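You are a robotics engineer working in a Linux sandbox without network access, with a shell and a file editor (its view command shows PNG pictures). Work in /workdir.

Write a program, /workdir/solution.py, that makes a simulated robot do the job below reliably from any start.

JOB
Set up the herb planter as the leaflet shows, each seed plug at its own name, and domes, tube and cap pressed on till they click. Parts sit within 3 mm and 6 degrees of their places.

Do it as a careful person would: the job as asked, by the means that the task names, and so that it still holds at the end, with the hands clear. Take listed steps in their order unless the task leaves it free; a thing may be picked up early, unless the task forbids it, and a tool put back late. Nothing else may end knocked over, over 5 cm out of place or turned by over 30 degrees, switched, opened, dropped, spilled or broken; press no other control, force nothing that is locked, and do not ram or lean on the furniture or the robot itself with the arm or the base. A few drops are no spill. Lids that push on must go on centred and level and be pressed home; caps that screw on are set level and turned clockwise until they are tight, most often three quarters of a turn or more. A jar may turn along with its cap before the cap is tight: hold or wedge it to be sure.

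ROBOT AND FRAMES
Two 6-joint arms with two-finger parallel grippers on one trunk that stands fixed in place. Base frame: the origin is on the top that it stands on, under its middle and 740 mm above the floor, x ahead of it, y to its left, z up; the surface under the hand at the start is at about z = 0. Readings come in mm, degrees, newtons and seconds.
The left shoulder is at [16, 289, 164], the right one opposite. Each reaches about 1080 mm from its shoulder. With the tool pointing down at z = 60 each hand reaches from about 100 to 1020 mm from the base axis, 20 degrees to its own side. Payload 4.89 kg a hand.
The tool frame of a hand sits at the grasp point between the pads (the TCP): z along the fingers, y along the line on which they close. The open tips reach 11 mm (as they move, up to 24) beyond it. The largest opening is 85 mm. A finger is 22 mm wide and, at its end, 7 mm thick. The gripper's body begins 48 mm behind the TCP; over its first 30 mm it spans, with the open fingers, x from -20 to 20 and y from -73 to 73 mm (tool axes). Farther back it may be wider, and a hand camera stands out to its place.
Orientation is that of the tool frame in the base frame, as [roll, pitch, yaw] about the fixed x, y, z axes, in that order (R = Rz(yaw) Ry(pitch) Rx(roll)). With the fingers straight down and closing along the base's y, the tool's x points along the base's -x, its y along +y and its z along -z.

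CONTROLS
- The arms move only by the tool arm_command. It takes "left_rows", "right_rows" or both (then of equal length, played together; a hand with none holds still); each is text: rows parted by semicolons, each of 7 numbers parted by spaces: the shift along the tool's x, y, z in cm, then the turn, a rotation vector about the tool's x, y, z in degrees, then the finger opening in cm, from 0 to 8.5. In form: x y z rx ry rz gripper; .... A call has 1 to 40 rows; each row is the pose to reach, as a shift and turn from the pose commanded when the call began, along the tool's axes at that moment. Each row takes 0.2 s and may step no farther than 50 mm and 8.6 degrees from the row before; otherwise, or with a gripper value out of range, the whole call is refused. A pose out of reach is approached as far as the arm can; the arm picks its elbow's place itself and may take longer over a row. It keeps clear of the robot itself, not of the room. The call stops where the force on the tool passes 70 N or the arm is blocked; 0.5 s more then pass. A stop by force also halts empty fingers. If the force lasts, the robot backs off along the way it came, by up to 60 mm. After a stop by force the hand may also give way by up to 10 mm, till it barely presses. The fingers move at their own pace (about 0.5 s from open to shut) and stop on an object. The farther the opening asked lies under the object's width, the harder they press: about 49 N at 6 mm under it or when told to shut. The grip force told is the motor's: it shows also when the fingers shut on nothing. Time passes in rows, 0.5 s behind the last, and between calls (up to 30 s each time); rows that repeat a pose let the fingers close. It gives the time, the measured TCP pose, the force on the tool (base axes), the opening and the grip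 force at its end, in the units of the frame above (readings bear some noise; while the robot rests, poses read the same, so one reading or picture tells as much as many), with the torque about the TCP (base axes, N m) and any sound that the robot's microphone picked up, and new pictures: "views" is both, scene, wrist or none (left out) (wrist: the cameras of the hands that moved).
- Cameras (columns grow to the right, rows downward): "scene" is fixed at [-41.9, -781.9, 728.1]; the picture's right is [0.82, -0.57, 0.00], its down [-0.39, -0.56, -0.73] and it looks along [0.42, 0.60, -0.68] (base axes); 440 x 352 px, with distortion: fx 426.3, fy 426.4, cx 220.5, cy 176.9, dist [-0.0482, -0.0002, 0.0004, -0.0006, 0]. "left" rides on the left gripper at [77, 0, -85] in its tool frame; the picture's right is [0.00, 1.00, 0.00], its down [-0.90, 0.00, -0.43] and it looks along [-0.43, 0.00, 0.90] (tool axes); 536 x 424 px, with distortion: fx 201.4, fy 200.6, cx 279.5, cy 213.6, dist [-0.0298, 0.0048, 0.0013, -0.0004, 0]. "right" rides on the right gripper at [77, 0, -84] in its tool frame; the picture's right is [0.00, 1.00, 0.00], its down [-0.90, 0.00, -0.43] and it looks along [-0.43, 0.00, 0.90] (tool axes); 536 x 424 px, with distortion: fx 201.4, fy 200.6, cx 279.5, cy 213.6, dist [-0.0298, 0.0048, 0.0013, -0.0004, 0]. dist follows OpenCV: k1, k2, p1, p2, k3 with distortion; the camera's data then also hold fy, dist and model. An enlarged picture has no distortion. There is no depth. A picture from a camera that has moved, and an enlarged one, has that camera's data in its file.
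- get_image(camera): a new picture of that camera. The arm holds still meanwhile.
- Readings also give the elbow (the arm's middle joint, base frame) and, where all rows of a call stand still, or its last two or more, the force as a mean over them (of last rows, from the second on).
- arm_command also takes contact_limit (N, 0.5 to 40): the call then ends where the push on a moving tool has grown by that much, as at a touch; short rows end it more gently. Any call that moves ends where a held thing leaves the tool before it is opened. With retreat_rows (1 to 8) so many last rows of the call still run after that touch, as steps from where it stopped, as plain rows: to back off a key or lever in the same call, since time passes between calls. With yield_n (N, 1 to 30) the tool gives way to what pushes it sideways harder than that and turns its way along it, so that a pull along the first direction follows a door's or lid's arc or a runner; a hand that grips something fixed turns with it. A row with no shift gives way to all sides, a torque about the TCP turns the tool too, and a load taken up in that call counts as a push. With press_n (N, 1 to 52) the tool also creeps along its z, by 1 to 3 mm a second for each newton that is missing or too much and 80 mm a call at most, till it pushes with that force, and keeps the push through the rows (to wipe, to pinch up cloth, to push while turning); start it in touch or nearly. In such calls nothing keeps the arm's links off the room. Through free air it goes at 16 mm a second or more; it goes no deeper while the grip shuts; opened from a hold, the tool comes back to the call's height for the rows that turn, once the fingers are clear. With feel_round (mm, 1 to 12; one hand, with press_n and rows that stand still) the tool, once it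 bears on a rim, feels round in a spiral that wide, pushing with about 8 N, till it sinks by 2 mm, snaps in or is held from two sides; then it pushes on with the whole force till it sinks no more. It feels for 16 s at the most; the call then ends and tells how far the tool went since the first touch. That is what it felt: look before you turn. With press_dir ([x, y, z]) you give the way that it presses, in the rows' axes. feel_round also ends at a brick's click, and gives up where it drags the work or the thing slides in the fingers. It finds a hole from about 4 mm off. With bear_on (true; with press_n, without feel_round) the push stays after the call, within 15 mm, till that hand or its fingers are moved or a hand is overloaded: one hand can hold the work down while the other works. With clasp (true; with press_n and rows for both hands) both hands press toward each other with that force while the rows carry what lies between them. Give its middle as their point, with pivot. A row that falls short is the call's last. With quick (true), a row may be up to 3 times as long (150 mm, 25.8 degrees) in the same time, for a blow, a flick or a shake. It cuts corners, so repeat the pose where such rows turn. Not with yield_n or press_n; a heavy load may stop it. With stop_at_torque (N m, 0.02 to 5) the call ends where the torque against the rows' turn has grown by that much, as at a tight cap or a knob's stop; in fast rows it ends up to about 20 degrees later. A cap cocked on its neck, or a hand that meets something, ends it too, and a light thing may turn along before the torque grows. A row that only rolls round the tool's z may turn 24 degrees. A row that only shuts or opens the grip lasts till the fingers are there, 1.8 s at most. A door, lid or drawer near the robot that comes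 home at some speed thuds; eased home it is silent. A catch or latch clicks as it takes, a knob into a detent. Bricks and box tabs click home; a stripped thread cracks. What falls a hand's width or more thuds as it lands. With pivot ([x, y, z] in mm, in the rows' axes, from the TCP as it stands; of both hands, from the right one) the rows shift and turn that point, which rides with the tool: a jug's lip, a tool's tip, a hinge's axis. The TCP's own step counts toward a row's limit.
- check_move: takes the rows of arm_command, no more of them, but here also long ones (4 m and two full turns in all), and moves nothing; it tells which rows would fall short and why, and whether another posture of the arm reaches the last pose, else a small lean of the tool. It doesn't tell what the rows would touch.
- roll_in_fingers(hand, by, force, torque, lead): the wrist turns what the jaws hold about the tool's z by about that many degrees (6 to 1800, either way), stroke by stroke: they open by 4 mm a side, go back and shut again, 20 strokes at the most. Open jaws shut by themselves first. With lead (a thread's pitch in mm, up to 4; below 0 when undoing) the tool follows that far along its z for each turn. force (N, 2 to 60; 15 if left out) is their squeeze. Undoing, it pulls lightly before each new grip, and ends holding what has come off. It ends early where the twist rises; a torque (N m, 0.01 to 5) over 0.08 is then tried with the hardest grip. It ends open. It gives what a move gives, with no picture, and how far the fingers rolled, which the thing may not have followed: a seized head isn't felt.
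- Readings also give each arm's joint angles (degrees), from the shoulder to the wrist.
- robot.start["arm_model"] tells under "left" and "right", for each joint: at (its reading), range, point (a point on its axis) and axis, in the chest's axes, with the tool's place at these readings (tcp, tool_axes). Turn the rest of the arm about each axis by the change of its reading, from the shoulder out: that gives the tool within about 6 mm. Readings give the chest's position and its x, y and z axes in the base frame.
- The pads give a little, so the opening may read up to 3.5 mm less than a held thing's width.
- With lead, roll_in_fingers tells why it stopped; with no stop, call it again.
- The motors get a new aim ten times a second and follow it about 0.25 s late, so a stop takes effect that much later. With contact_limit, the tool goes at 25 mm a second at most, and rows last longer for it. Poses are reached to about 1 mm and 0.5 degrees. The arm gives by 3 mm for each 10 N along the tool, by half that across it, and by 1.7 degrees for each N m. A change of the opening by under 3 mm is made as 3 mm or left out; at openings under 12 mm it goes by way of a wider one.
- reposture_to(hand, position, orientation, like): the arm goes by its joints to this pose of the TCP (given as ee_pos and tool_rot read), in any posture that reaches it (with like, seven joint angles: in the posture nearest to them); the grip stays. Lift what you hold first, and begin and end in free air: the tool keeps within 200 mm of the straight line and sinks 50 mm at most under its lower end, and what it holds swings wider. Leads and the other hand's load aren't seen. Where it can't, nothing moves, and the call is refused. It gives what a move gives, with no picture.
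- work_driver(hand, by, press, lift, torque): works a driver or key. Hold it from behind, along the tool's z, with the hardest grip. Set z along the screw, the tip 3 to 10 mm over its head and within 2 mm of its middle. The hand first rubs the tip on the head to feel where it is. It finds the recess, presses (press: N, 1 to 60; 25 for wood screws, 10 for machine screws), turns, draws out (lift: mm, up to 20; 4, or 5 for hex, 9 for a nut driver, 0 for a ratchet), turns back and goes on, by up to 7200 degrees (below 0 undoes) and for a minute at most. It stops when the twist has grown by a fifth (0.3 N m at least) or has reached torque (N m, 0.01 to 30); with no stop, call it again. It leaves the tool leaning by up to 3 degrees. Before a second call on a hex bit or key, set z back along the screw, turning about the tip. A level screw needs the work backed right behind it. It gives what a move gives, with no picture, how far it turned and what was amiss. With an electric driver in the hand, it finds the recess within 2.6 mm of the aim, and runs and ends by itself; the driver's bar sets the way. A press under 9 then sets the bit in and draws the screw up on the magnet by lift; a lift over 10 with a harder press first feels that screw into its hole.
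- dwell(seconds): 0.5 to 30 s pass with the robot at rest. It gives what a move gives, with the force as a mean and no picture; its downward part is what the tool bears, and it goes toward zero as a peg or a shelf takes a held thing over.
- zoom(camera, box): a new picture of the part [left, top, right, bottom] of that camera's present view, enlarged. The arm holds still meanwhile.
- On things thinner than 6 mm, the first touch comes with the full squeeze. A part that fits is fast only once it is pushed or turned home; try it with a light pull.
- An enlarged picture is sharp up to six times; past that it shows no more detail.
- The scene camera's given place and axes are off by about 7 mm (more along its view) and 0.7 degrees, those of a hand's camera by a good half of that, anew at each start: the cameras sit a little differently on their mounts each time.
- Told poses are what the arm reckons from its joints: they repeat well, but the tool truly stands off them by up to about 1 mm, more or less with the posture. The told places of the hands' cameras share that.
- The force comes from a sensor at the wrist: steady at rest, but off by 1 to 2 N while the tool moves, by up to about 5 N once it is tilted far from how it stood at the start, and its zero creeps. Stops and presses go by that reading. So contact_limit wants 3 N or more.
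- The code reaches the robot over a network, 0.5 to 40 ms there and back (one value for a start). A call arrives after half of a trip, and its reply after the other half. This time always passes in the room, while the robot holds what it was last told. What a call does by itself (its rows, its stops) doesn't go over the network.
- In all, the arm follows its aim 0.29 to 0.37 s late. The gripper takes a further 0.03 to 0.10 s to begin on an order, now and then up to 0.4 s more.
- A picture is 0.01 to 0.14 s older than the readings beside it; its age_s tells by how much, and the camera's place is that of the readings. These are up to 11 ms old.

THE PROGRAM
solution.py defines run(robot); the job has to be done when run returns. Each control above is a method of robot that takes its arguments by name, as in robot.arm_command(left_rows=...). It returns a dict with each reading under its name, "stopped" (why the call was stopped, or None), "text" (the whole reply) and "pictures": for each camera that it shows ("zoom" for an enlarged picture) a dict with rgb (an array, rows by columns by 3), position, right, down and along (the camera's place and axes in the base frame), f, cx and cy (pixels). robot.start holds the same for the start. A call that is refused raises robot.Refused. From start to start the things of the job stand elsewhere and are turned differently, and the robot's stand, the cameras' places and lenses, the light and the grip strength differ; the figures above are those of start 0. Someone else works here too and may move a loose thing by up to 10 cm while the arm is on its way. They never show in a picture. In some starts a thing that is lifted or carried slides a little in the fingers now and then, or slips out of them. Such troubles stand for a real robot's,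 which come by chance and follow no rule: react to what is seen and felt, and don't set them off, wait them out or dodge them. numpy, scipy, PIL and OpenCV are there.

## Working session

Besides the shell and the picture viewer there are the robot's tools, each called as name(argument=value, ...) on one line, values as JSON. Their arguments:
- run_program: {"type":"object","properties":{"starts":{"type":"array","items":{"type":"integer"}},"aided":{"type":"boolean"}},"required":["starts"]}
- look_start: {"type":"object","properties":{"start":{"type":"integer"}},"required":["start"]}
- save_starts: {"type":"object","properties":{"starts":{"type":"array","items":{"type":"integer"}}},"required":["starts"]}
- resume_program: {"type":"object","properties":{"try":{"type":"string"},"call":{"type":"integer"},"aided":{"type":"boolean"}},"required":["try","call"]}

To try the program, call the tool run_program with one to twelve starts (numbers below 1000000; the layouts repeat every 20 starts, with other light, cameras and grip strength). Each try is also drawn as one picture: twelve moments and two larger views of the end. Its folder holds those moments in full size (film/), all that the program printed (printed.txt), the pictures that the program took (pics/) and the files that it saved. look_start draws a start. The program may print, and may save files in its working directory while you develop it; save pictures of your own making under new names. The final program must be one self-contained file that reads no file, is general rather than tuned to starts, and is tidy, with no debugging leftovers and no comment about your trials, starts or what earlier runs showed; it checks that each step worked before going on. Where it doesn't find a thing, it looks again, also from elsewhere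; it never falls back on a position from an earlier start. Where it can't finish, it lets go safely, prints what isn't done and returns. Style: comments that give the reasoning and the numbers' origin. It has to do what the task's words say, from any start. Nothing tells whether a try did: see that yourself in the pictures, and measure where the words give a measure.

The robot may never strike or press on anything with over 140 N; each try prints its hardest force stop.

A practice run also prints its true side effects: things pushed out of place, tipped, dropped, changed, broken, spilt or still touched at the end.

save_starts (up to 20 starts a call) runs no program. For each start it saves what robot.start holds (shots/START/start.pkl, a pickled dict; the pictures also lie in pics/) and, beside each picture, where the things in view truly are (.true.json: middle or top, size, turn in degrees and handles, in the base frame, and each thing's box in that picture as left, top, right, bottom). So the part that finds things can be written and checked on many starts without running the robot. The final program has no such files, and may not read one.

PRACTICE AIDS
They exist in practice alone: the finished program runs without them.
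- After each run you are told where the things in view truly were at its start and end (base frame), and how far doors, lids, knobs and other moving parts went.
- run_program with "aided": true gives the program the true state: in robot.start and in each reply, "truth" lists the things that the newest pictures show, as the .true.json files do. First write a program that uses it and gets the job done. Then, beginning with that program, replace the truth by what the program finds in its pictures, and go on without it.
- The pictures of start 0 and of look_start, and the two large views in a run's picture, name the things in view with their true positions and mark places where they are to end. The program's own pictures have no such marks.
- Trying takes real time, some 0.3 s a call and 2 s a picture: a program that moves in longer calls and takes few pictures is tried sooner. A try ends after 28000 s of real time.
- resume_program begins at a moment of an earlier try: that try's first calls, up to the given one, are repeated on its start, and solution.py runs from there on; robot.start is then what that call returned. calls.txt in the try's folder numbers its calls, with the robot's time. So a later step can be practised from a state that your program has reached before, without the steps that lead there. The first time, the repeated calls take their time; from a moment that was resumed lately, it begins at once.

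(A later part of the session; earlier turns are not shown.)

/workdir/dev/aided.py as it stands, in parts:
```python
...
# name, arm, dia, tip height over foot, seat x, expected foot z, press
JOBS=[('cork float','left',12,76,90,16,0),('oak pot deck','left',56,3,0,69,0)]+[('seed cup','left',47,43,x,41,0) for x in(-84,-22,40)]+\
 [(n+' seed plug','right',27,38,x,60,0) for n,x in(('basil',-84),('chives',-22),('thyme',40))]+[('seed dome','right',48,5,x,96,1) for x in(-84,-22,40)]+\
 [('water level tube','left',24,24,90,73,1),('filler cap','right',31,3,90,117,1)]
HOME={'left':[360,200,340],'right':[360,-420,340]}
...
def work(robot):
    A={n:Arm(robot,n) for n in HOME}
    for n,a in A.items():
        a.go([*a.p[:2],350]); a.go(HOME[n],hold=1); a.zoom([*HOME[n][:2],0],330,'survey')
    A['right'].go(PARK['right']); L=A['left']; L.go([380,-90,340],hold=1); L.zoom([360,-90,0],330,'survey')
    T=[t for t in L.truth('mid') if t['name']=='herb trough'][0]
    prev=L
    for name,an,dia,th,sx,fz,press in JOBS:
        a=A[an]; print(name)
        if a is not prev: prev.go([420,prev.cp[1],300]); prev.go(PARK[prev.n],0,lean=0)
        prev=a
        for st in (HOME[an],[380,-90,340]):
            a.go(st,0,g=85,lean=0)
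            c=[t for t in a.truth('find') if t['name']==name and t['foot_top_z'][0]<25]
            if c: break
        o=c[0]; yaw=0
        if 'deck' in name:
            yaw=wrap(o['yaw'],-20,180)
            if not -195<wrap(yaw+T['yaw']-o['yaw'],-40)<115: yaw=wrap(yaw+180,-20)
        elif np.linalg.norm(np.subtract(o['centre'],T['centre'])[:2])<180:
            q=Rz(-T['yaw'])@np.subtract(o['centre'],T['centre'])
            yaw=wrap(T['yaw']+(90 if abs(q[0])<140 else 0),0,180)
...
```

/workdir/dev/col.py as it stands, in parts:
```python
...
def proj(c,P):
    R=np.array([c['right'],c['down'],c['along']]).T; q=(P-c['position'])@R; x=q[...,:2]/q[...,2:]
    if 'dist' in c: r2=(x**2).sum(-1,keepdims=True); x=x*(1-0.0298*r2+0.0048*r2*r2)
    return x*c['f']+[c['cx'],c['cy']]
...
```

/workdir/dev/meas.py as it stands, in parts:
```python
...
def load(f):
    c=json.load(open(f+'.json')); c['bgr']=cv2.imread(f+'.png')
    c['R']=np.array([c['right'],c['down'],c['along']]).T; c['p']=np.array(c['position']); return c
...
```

View /workdir/pics/a.png

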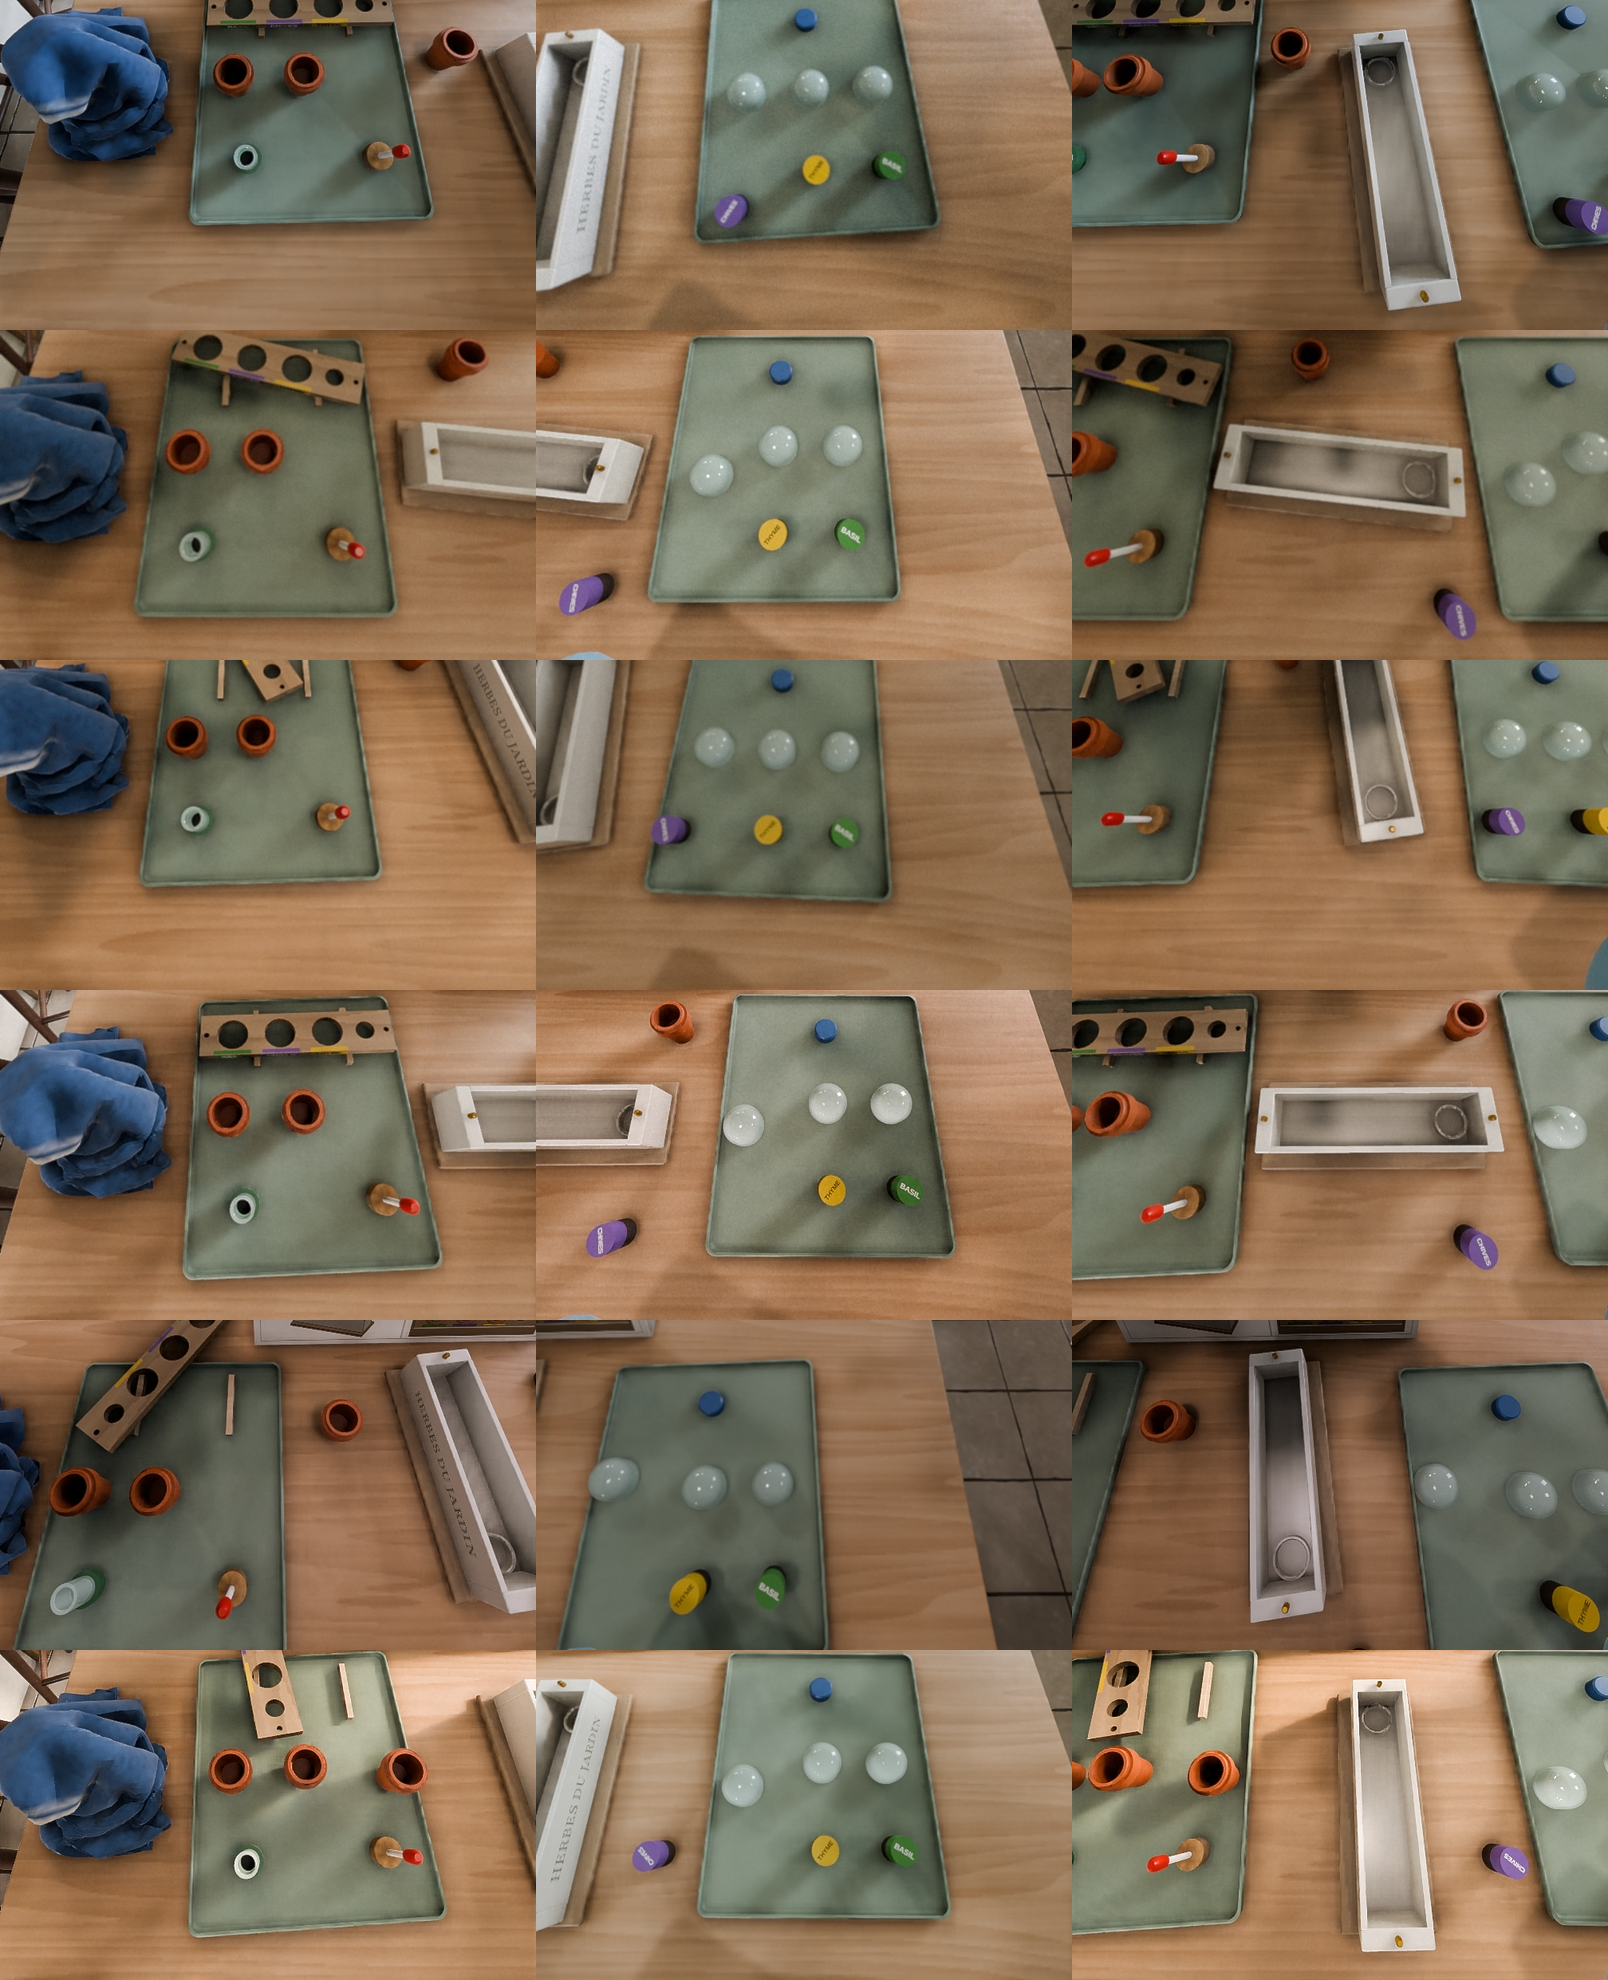

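```bash
cd /workdir; cat > src/00_head.py <<'E'
"""Sets up the herb planter in the leaflet's order: float, deck, three cups, three seed plugs,
three domes, tube, cap.

Every part is found by its colour in a picture of a hand camera and then measured by fitting
the outline of its shape to the picture's edges. The same fit calibrates the cameras, tells how
a part lies in the fingers and checks each step. Lengths are in mm, angles in degrees, forces
in N; poses are 4 x 4 matrices, in the base frame unless said otherwise.
"""
import itertools

import cv2
import numpy as np
from scipy import ndimage
from scipy.spatial.transform import Rotation

# ------------------------------------------------------------------------------- geometry

X, Y, UP = np.eye(3)


def unit(v):
    return v / (np.linalg.norm(v, axis=-1, keepdims=True) + 1e-12)


def turn(vector):
    """Rotation matrix of a rotation vector in degrees."""
    return cv2.Rodrigues(np.radians(np.asarray(vector, float)))[0]


def turn_of(matrix):
    return Rotation.from_matrix(matrix).as_rotvec(degrees=True)


def pose(position=(0, 0, 0), rotation=np.eye(3)):
    result = np.eye(4)
    result[:3, :3], result[:3, 3] = rotation, position
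    return result


def inverse(p):
    return pose(-p[:3, :3].T @ p[:3, 3], p[:3, :3].T)


def apply(p, points):
    return np.asarray(points, float) @ p[:3, :3].T + p[:3, 3]


def shifted(p, by):
    return pose(p[:3, 3] + by, p[:3, :3])


def nudged(p, x, about=(0, 0, 0)):
    """The pose shifted by x[:3] and turned by x[3:] about one of its own points."""
    centre, rotation = apply(p, about), turn(x[3:6])
    return pose(centre + x[:3] - rotation @ centre, rotation) @ p


def heading(v):
    return np.degrees(np.arctan2(v[1], v[0]))


def angle(a, b):
    return np.degrees(np.arccos(np.clip(unit(a) @ unit(b), -1, 1)))


def wrap(degrees, middle=0.0, period=360.0):
    return (degrees - middle + period / 2) % period - period / 2 + middle


def swing(a, b):
    """The least rotation that takes direction a to direction b."""
    axis = np.cross(a, b)
    if np.linalg.norm(axis) < 1e-9:
        axis = np.cross(a, X if abs(a[0]) < 0.9 else Y)
    return turn(unit(axis) * angle(a, b))


def apart(a, b):
    """Distance of two points as seen from above."""
    return float(np.hypot(a[0] - b[0], a[1] - b[1]))


E
cat > src/10_shapes.py <<'E'
# --------------------------------------------------------------------------------- shapes
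# All sizes are the kit's own, measured on enlarged pictures. A shape's origin is the middle
# of its foot and its z points up when it stands as in the leaflet.

class Shape:
    """Points on a solid's edges (for the outline) and on its faces (for the colours)."""

    def __init__(self, height, radius):
        self.height, self.radius = height, radius
        self.middle = np.array([0, 0, height / 2])
        self.reach = float(np.hypot(radius, height / 2))
        self.edges = np.zeros((0, 4, 3))  # point, tangent and the normals of the two faces
        self.sharp = np.zeros(0, bool)    # a blunt edge shows only as part of the silhouette
        self.skin = np.zeros((0, 2, 3))   # point and normal
        self.colours = np.zeros(0, "U8")

    def add_edges(self, points, tangent, normal_a, normal_b, sharp=True):
        new = np.stack(np.broadcast_arrays(points, tangent, normal_a, normal_b), 1)
        self.edges = np.concatenate([self.edges, new])
        self.sharp = np.append(self.sharp, np.full(len(new), sharp))

    def add_skin(self, points, normal, colour):
        self.skin = np.concatenate([self.skin, np.stack(np.broadcast_arrays(points, normal), 1)])
        self.colours = np.append(self.colours, np.full(len(points), colour))

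    def add_line(self, a, b, normal_a, normal_b, pitch=4.0):
        a, b = np.array(a, float), np.array(b, float)
        count = max(2, round(np.linalg.norm(b - a) / pitch))
        along = (np.arange(count)[:, None] + 0.5) / count
        self.add_edges(a + along * (b - a), unit(b - a), normal_a, normal_b)

    def add_rectangle(self, half_x, half_y, z, face, outward=1):
        for s in (-1, 1):
            self.add_line((-half_x, s * half_y, z), (half_x, s * half_y, z), face, outward * s * Y)
            self.add_line((s * half_x, -half_y, z), (s * half_x, half_y, z), face, outward * s * X, 2.5)

    def outline(self, eye):
        """Points and tangents of the edges that face an eye given in the shape's frame."""
        view = eye - self.edges[:, 0]
        a, b = ((view * self.edges[:, k]).sum(1) > 0 for k in (2, 3))
        shown = (a != b) | (a & self.sharp)
        return self.edges[shown, 0], self.edges[shown, 1]


def spokes(count, phase=0.0):
    a = (np.arange(count) + phase) * 2 * np.pi / count
    return np.stack([np.cos(a), np.sin(a), 0 * a], 1)


class Turned(Shape):
    """A round part. Its section runs anticlockwise: (radius, height, colour up to the next)."""
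    CELLS = 4  # per mm, in the raster of the section

    def __init__(self, *section):
        corners = np.array([s[:2] for s in section], float)
        super().__init__(corners[:, 1].max(), corners[:, 0].max())
        self.corners = corners
        sides = np.roll(corners, -1, 0) - corners
        normals = unit(sides[:, ::-1] * [1, -1])
        for k, (r, z, colour) in enumerate(section):
            before, after, length = normals[k - 1], normals[k], np.linalg.norm(sides[k])
            convex = before[0] * after[1] - before[1] * after[0] > -1e-6
            painted = colour != section[k - 1][2]
            if r > 0 and (convex or painted):
                out = spokes(int(np.clip(3 * r, 16, 60)))
                self.add_edges(r * out + z * UP, np.cross(UP, out), before[0] * out + before[1] * UP,
                               after[0] * out + after[1] * UP, painted or before @ after < 0.75)
            if after[0] > 0.2:  # an outer wall: its silhouette is one of 48 lines up the wall
                out, count = spokes(48), max(1, round(length / 2.5))
                for t in (np.arange(count) + 0.5) / count:
                    at = corners[k] + t * sides[k]
                    faces = [after[0] * spokes(48, s) + after[1] * UP for s in (-0.5, 0.5)]
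                    self.add_edges(at[0] * out + at[1] * UP, unit(sides[k, 0] * out + sides[k, 1] * UP),
                                   *faces, sharp=False)
            count = max(1, round(length / 6))
            for t in (np.arange(count) + 0.5) / count:
                at = corners[k] + t * sides[k]
                if at[0] > 0 and length > 2:
                    out = spokes(max(5, round(at[0])), t)
                    self.add_skin(at[0] * out + at[1] * UP, after[0] * out + after[1] * UP, colour)
        raster = np.zeros((int(self.CELLS * self.height) + 3, int(self.CELLS * self.radius) + 3), np.uint8)
        cv2.fillPoly(raster, [np.round(corners * self.CELLS).astype(np.int32) + [0, 1]], 1)
        self.raster = cv2.erode(raster, np.ones((5, 5), np.uint8)) > 0  # so that no edge hides itself

    def contains(self, p):
        row = np.clip(p[..., 2] * self.CELLS + 1.5, 0, self.raster.shape[0] - 1)
        column = np.minimum(np.hypot(p[..., 0], p[..., 1]) * self.CELLS + 0.5, self.raster.shape[1] - 1)
        return self.raster[row.astype(int), column.astype(int)]


CUP_HOLES = (-84.0, -22.0, 40.0)  # along the deck, from its middle
WELL = 90.0                       # the float's well, and the tube's hole above it
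PIN = 118.0                       # the trough's two pins and their holes in the deck


class Deck(Shape):
    HOLES = [(x, 20.1) for x in CUP_HOLES] + [(WELL, 12.3), (-PIN, 3.6), (PIN, 3.6)]

    def __init__(self):
        super().__init__(12.0, 129.0)
        self.add_rectangle(126, 28, 12, UP)
        self.add_rectangle(126, 28, 0, -UP)
        for x, r in self.HOLES:
            out = spokes(int(np.clip(2.5 * r, 16, 48)))
            for z, face in ((12, UP), (0, -UP)):
                self.add_edges(r * out + [x, 0, z], np.cross(UP, out), face, -out)
        grid = np.array(list(itertools.product(np.linspace(-123, 123, 31), (-25, -12, 0, 12, 25), [6])))
        for face in (UP, -UP):
            self.add_skin(grid[self.contains(grid)] + 6 * face, face, "wood")

    @staticmethod
    def label(hole):
        """Points on the coloured strip that carries a cup hole's name."""
        return np.array([(hole + x, -24.5, 12) for x in range(-20, 21, 4)], float)

    def contains(self, p):
        solid = np.all(np.abs(p - self.middle) < (125.5, 27.5, 5.5), -1)
        for x, r in self.HOLES:
            solid &= np.hypot(p[..., 0] - x, p[..., 1]) > r + 0.5
        return solid


class Trough(Shape):
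    FLOOR, WELL_TOP, WELL_RADII = 16.0, 36.0, (16.5, 19.5)

    def __init__(self):
        super().__init__(70.0, 135.0)
        self.add_rectangle(126, 32, 69.5, UP)  # the rim's edges are slightly rounded
        self.add_rectangle(111, 26.7, 69.5, UP, outward=-1)
        self.add_rectangle(126, 32, 8, -UP)    # where the walls stand on the plinth
        for sx, sy in itertools.product((-1, 1), repeat=2):
            self.add_line((sx * 125.7, sy * 31.7, 10), (sx * 125.7, sy * 31.7, 68), sx * X, sy * Y)
        for s in (-1, 1):
            self.add_skin(np.linspace((-122, s * 29.3, 70), (122, s * 29.3, 70), 32), UP, "white")
            self.add_skin(np.linspace((s * 122, -22, 70), (s * 122, 22, 70), 6), UP, "white")
            self.add_skin(np.linspace((-128, s * 47, 8), (128, s * 47, 8), 26), UP, "wood")

    def contains(self, p):
        x, y, z = np.abs(p[..., 0]), np.abs(p[..., 1]), p[..., 2]
        return (x < 125.2) & (y < 31.2) & (z < 69) & ((x > 111.5) | (y > 27.2) | (z < self.FLOOR - 1))


def plug_shape(colour):
    return Turned((0, 0, "dark"), (10.5, 0, "dark"), (13.5, 4, "dark"), (13.5, 26, colour),
                  (13.5, 50, colour), (0, 50, colour))


DECK, TROUGH = Deck(), Trough()
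FLOAT = Turned((0, 0, "cork"), (13.5, 0, "cork"), (15, 2, "cork"), (15, 18, "cork"), (3, 19, "white"),
               (3, 78, "red"), (6, 78, "red"), (6, 93, "red"), (3, 98, "red"), (0, 98, "red"))
CUP = Turned((0, 0, "clay"), (16.5, 0, "clay"), (20, 42, "clay"), (23.5, 42, "clay"), (23.5, 56, "clay"),
             (20.6, 56, "clay"), (20.6, 60, "clay"), (19.8, 61, "clay"), (16.4, 61, "clay"),
             (15, 22, "clay"), (0, 22, "clay"))
DOME = Turned((21.3, 0, "glass"), (23.8, 0, "glass"), (23.8, 20, "glass"), (22, 26, "glass"),
              (16.8, 31.7, "glass"), (9.1, 35.2, "glass"), (0, 36.5, "glass"), (0, 34, "glass"),
              (15, 30, "glass"), (21.3, 20, "glass"))
TUBE = Turned((8.5, 0, "pine"), (12, 0, "pine"), (12, 10, "pine"), (16, 10, "pine"), (16, 20, "pine"),
              (12, 20, "glass"), (12, 56, "glass"), (8.8, 56, "glass"))
CAP = Turned((12.5, 0, "blue"), (15.5, 0, "blue"), (15.5, 15, "blue"), (13.6, 17, "blue"),
             (0, 17, "blue"), (0, 9, "blue"), (12.5, 9, "blue"))
PLUGS = {"green": plug_shape("green"), "purple": plug_shape("purple"), "yellow": plug_shape("yellow")}


def tip_length(opening):
    """How far the fingertips reach beyond the TCP: they swing on 57 mm links, from 11 to 24 mm."""
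    return float(np.sqrt(57.15 ** 2 - (opening / 2 - 5) ** 2) - 32.4)


class Gripper:
    """The fingers and their linkage as a solid in the tool frame."""
    middle, reach = np.array([0, 0, -30.0]), 105.0

    def __init__(self, opening):
        self.half, self.tip = opening / 2, tip_length(opening)

    def boxes(self):
        """Low and high corners, for the side y > 0: pad, finger, linkage and body."""
        half, tip = self.half, self.tip
        return np.array([[(-11.5, half, tip - 40), (11.5, half + 8, tip + 0.5)],
                         [(-8, half + 7, tip - 40), (8, half + 15, tip - 4)],
                         [(-15, half, tip - 60), (15, half + 27, tip - 38)],
                         [(-20, max(half - 28, 0), tip - 85), (20, half + 32, tip - 46)],
                         [(-20, 0, -80), (20, 65, -48)]])

    def contains(self, p):
        x, y, z = np.abs(p[..., 0]), np.abs(p[..., 1]), p[..., 2]
        solid = np.zeros(x.shape, bool)
        for low, high in self.boxes():
            solid |= (x < high[0]) & (y > low[1] - 0.7) & (y < high[1]) & (z > low[2]) & (z < high[2])
        return solid


E
cat > src/20_vision.py <<'E'
# ---------------------------------------------------------------------- fitting outlines

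class View:
    """An enlarged (so undistorted) picture of a hand camera, with the hand's pose."""

    def __init__(self, picture, tool, opening, correction):
        self.rgb, self.f = picture["rgb"], picture["f"]
        self.centre = np.array([picture["cx"], picture["cy"]])
        axes = np.array([picture["right"], picture["down"], picture["along"]]).T
        self.camera = pose(picture["position"], axes) @ correction
        self.tool, self.gripper = tool, Gripper(opening)
        # In logarithms a step between two surfaces is as high in the shade as in the light.
        # Hue counts more than brightness because shadows leave it nearly unchanged.
        r, g, b = cv2.split(np.log(cv2.GaussianBlur(self.rgb.astype(np.float32), (0, 0), 1.0) + 25))
        self.shades = cv2.merge([(r + g + b) / 3, 1.5 * (r - g), (r + g) / 2 - b])
        self.painted = {}

    def pixels(self, in_camera):
        return in_camera[..., :2] / np.maximum(in_camera[..., 2:], 1.0) * self.f + self.centre

    def project(self, points):
        return self.pixels(apply(inverse(self.camera), points))

    def on_plane(self, pixels, z):
        """Where the rays through these pixels meet the level plane at height z."""
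        flat = (np.asarray(pixels, float) - self.centre) / self.f
        rays = np.concatenate([flat, np.ones_like(flat[..., :1])], -1) @ self.camera[:3, :3].T
        return self.camera[:3, 3] + rays * (z - self.camera[2, 3]) / np.minimum(rays[..., 2:], -1e-3)

    def within(self, pixels, margin=2):
        size = np.array(self.rgb.shape[1::-1])
        return np.all((pixels > margin) & (pixels < size - 1 - margin), -1)

    def sees(self, points, solids=()):
        """Which points lie in the picture, hidden neither by the hand nor by a (shape, pose)."""
        seen = self.within(self.project(points))
        rays = unit(self.camera[:3, 3] - points)
        for shape, p in [(self.gripper, self.tool), *solids]:
            start, way = apply(inverse(p), points), rays @ p[:3, :3]
            nearest = ((shape.middle - start) * way).sum(1)
            half = shape.reach ** 2 - ((start + nearest[:, None] * way - shape.middle) ** 2).sum(1)
            cut = np.flatnonzero(seen & (half > 0))
            half = np.sqrt(half[cut])
            first = np.maximum(nearest[cut] - half, 0.7)
            steps = np.linspace(first, np.clip(nearest[cut] + half, first, first + 170), 70, axis=1)
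            seen[cut] = ~shape.contains(start[cut, None] + steps[..., None] * way[cut, None]).any(1)
        return seen

    def steps_across(self, pixels, normals, reach):
        """Offsets (pixels) and strengths (0 to 1) of the edges met along the normals."""
        offsets = np.arange(-reach - 2, reach + 3.0)
        along = normals[:, ::-1] * [1, -1]
        lines = pixels[:, None] + offsets[:, None] * normals[:, None]
        strips = [sample(self.shades, lines + s * along[:, None]) for s in (-2, 0, 2)]
        mean = sum(strips) / 3
        slope = np.linalg.norm(mean[:, 2:] - mean[:, :-2], axis=2) / 2
        askew = np.linalg.norm(strips[2] - strips[0], axis=2)[:, 2:-2] / 4
        left, mid, right = slope[:, :-2], slope[:, 1:-1], slope[:, 2:]
        peak = (mid > left) & (mid >= right)
        fraction = np.where(peak, (right - left) / (2 * np.maximum(2 * mid - left - right, 1e-9)), 0)
        grain = np.percentile(mid, 30)
        height = np.maximum(mid - askew - grain, 0)
        return offsets[2:-2] + fraction, peak * height / (height + 2 * grain + 0.004)


def sample(image, pixels):
    """Bilinear values at a two-dimensional array of pixel places."""
    return cv2.remap(image, pixels.astype(np.float32), None, cv2.INTER_LINEAR, borderMode=cv2.BORDER_REPLICATE)


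class Outlines:
    """The visible outline points of a model, the edges near them and how the points move with
    the model's parameters x. model(x) lists (view, shape, pose); all offsets are in mm."""

    def __init__(self, model, x, free, reach, hiders):
        now = model(x)
        varied = [model(x + 0.02 * np.eye(len(x))[k]) for k in free]
        slopes, sizes, found = [], [], []
        for n, (view, shape, p) in enumerate(now):
            points, tangents = shape.outline(apply(inverse(p), view.camera[:3, 3]))
            solids = [(s, q) for v, s, q in now if v is view] + hiders(view)
            seen = view.sees(apply(p, points), solids)
            if not seen.any():
                continue
            points, tangents = points[seen], tangents[seen]
            pixels = view.project(apply(p, points))
            normals = unit(view.project(apply(p, points + 0.1 * tangents)) - pixels)[:, ::-1] * [1, -1]
            size = apply(inverse(view.camera) @ p, points)[:, 2] / view.f
            offset, strength = view.steps_across(pixels, normals, int(np.clip(reach / size.mean(), 4, 70)))
            best = np.argsort(-strength, axis=1)[:, :8]
            found.append([np.take_along_axis(a, best, 1) for a in (offset * size[:, None], strength)])
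            moves = [((view.project(apply(v[n][2], points)) - pixels) * normals).sum(1) for v in varied]
            slopes.append(np.reshape(moves, (len(free), len(points))).T * size[:, None] / 0.02)
            sizes.append(size)
        self.count = sum(map(len, sizes))
        if self.count:
            self.slopes, self.pixel = np.concatenate(slopes), np.concatenate(sizes)
            self.offset, self.strength = np.concatenate(found, axis=1)

    def nearest(self, moved, width):
        """For each point, its best edge's offset and how well that edge backs it."""
        width = np.maximum(width, 0.8 * self.pixel)[:, None]
        backing = self.strength * np.exp(-0.5 * ((self.offset - moved[:, None]) / width) ** 2)
        rows, best = np.arange(self.count), backing.argmax(1)
        return self.offset[rows, best], backing[rows, best]

    def search(self, x, spread, reach):
        """The step that lays most points on edges, by narrowing random search: parts have
        several rims close together, on which a descent alone would settle wrongly."""
        random = np.random.default_rng(0)
        steps = random.normal(size=(1200, len(x))) * spread
        steps[0] = 0
        for width in np.geomspace(reach / 5, max(0.2, 0.8 * self.pixel.mean()), 5):
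            grid = np.linspace(-reach - 2 * width, reach + 2 * width, int(4 * reach / width) + 9)
            table = (self.strength[..., None]
                     * np.exp(-0.5 * ((self.offset[..., None] - grid) / width) ** 2)).max(1)
            cells = np.clip((steps @ self.slopes.T - grid[0]) / (grid[1] - grid[0]) + 0.5, 0, len(grid) - 1)
            score = table[np.arange(self.count), cells.astype(int)].mean(1)
            elite = steps[np.argsort(0.002 * (((x + steps) / spread) ** 2).sum(1) - score)[:30]]
            firmness = self.slopes.T @ self.slopes / (self.count * width ** 2) * len(x) + np.diag(4 / spread ** 2)
            jitter = random.normal(size=(600, len(x))) @ np.linalg.cholesky(np.linalg.inv(firmness)).T
            steps = np.concatenate([elite, np.repeat(elite, 20, 0) + jitter])
        return elite[0]

    def descend(self, x, spread):
        """The least-squares step onto the nearest edges, held back by the expected spread."""
        step = np.zeros(len(x))
        for width in (0.5, 0.4, 0.3, 0.25, 0.25, 0.25):
            offset, backing = self.nearest(self.slopes @ step, width)
            weighted = self.slopes.T * backing / np.maximum(0.5, self.pixel) ** 2
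            step = np.linalg.solve(weighted @ self.slopes + np.diag(1 / spread ** 2),
                                   weighted @ offset - x / spread ** 2)
        return step


def fit(model, spread, reach, hiders=lambda view: []):
    """Parameters that lay the model's outlines on the pictures' edges, and the match (0 to 1).

    They are expected within about `spread` of zero (0 fixes one); edges are sought up to
    `reach` mm away. hiders(view) lists other solids that may stand before the model."""
    spread = np.asarray(spread, float)
    free, x = np.flatnonzero(spread), np.zeros(len(spread))
    for scale in (1.0, 0.35, 0.0, 0.0):
        span = max(scale * reach, 1.5)
        outlines = Outlines(model, x, free, span, hiders)
        if outlines.count < 20:
            return x, 0.0
        step = (outlines.search(x[free] * scale, spread[free] * scale, span) if scale
                else outlines.descend(x[free], spread[free]))
        x[free] += step
    return x, float(outlines.nearest(outlines.slopes @ step, 0.3)[1].mean())


def fit_pose(views, shape, guess, spread, reach, hiders=lambda view: []):
    """One shape's pose near a guess; spread is for its shift and turn along the base axes."""
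    x, match = fit(lambda x: [(v, shape, nudged(guess, x, shape.middle)) for v in views], spread, reach, hiders)
    return nudged(guess, x, shape.middle), match


E
cat > dev/t.py <<'E'
import glob,pickle,json,time,sys
import numpy as np
np.set_printoptions(precision=2,suppress=True,linewidth=170)
for f in sorted(glob.glob('/workdir/src/*.py')): exec(compile(open(f).read(),f,'exec'))
MOUNT0=pose([76.5,0.4,-84],np.array([[0,1,0],[-0.9027,0,-0.4303],[-0.4303,0,0.9027]]).T)
def vfile(f,opening=85,corr=np.eye(4)):
    c=json.load(open(f+'.json')); c['rgb']=cv2.imread(f+'.png')[:,:,::-1].copy()
    cam=pose(c['position'],np.array([c['right'],c['down'],c['along']]).T)
    return View(c,cam@inverse(MOUNT0),opening,corr)
def vlog(l,corr=np.eye(4)): return View(l['pic'],pose(l['p'],l['R']),l['w'],corr)
SH={'herb trough':TROUGH,'cork float':FLOAT,'oak pot deck':DECK,'seed cup':CUP,'basil seed plug':PLUGS['green'],'chives seed plug':PLUGS['purple'],'thyme seed plug':PLUGS['yellow'],'seed dome':DOME,'water level tube':TUBE,'filler cap':CAP}
def tpose(t):
    sh=SH[t['name']]; z=t['foot_top_z'][0] if not t['tilt'] else t['centre'][2]-sh.height/2
    return pose([*t['centre'][:2],z],turn(UP*t['yaw']))
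def draw(v,items,sc=1,hid=[],txt=None,col=(0,255,255)):
    im=cv2.resize(v.rgb[:,:,::-1],None,fx=sc,fy=sc,interpolation=cv2.INTER_CUBIC if sc>=1 else cv2.INTER_AREA).copy()
    for sh,p in items:
        P=apply(p,sh.outline(apply(inverse(p),v.camera[:3,3]))[0]); P=P[v.sees(P,list(items)+hid)]
        for u in (v.project(P)+0.5)*sc-0.5: cv2.circle(im,tuple(int(round(a*16)) for a in u),12 if sc>=1 else 4,col,-1,cv2.LINE_AA,4)
    im=im[::-1,::-1].copy()
    if txt: cv2.putText(im,txt,(3,14),0,0.45,(255,255,255),1)
    return im
def tile(ims,cols,out='/workdir/pics/a.png'):
    h=max(i.shape[0] for i in ims); w=max(i.shape[1] for i in ims)
    M=np.zeros((h*((len(ims)+cols-1)//cols),w*cols,3),np.uint8)
    for k,i in enumerate(ims): M[k//cols*h:k//cols*h+i.shape[0],k%cols*w:k%cols*w+i.shape[1]]=i
    cv2.imwrite(out,M)
E
cat > dev/f1.py <<'E'
exec(open('/workdir/dev/t.py').read())
D='runs/004_start0/pics/'; ims=[]
for f,sh,p,yaw in [('005',TROUGH,[320,-151,0],6),('014',TROUGH,[264,-218,0],7),('018',DECK,[503,155,16],-89),('027',FLOAT,[309,72,4],0),('029',TUBE,[307,222,4],0),('030',CUP,[398,156,4],0),('034',TUBE,[307,222,4],0),('036',CUP,[398,156,4],0),('041',DOME,[392,-503,4],0),('042',PLUGS['green'],[297,-508,4],0),('043',CAP,[488,-418,4],0),('047',DOME,[388,-423,4],0)]:
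    v=vfile(D+f+'_zoom'); t=time.time(); g=pose(p,turn(UP*yaw))
    q,m=fit_pose([v],sh,g,[4,4,4,.5,.5,1*(sh in(DECK,TROUGH))],10)
    print(f,q[:3,3]-p,turn_of(q[:3,:3]@g[:3,:3].T),round(m,2),round(time.time()-t,2)); ims.append(draw(v,[(sh,q)],1))
tile(ims,3)
E
python3 dev/f1.py
```

```text
005 [3.26 0.76 5.84] [-0.07  0.04 -0.08] 0.51 0.03
014 [ 1.43 -2.55  0.91] [-0.82  0.37 -0.94] 0.38 0.03
018 [-0.76  2.93  6.58] [-0.15  0.14  0.22] 0.56 0.05
027 [-4.38  2.63  4.71] [-0.11  0.03  0.  ] 0.47 0.02
029 [-6.97 -0.32  2.25] [-0.2  -0.02  0.  ] 0.56 0.02
030 [-6.27  0.12  2.52] [-0.21 -0.11  0.  ] 0.61 0.02
034 [-1.19  2.89  5.63] [-0.09 -0.35  0.  ] 0.73 0.02
036 [-0.78  3.3   6.  ] [-0.13 -0.31  0.  ] 0.79 0.03
041 [4.11 2.92 0.36] [0.09 0.03 0.  ] 0.55 0.01
042 [ 5.83 -0.37  1.56] [ 0.07 -0.14  0.  ] 0.66 0.01
043 [4.42 4.5  0.51] [ 0.24 -0.07  0.  ] 0.64 0.01
047 [ 1.52 -4.3  -3.18] [-0.01 -0.    0.  ] 0.7 0.01
```

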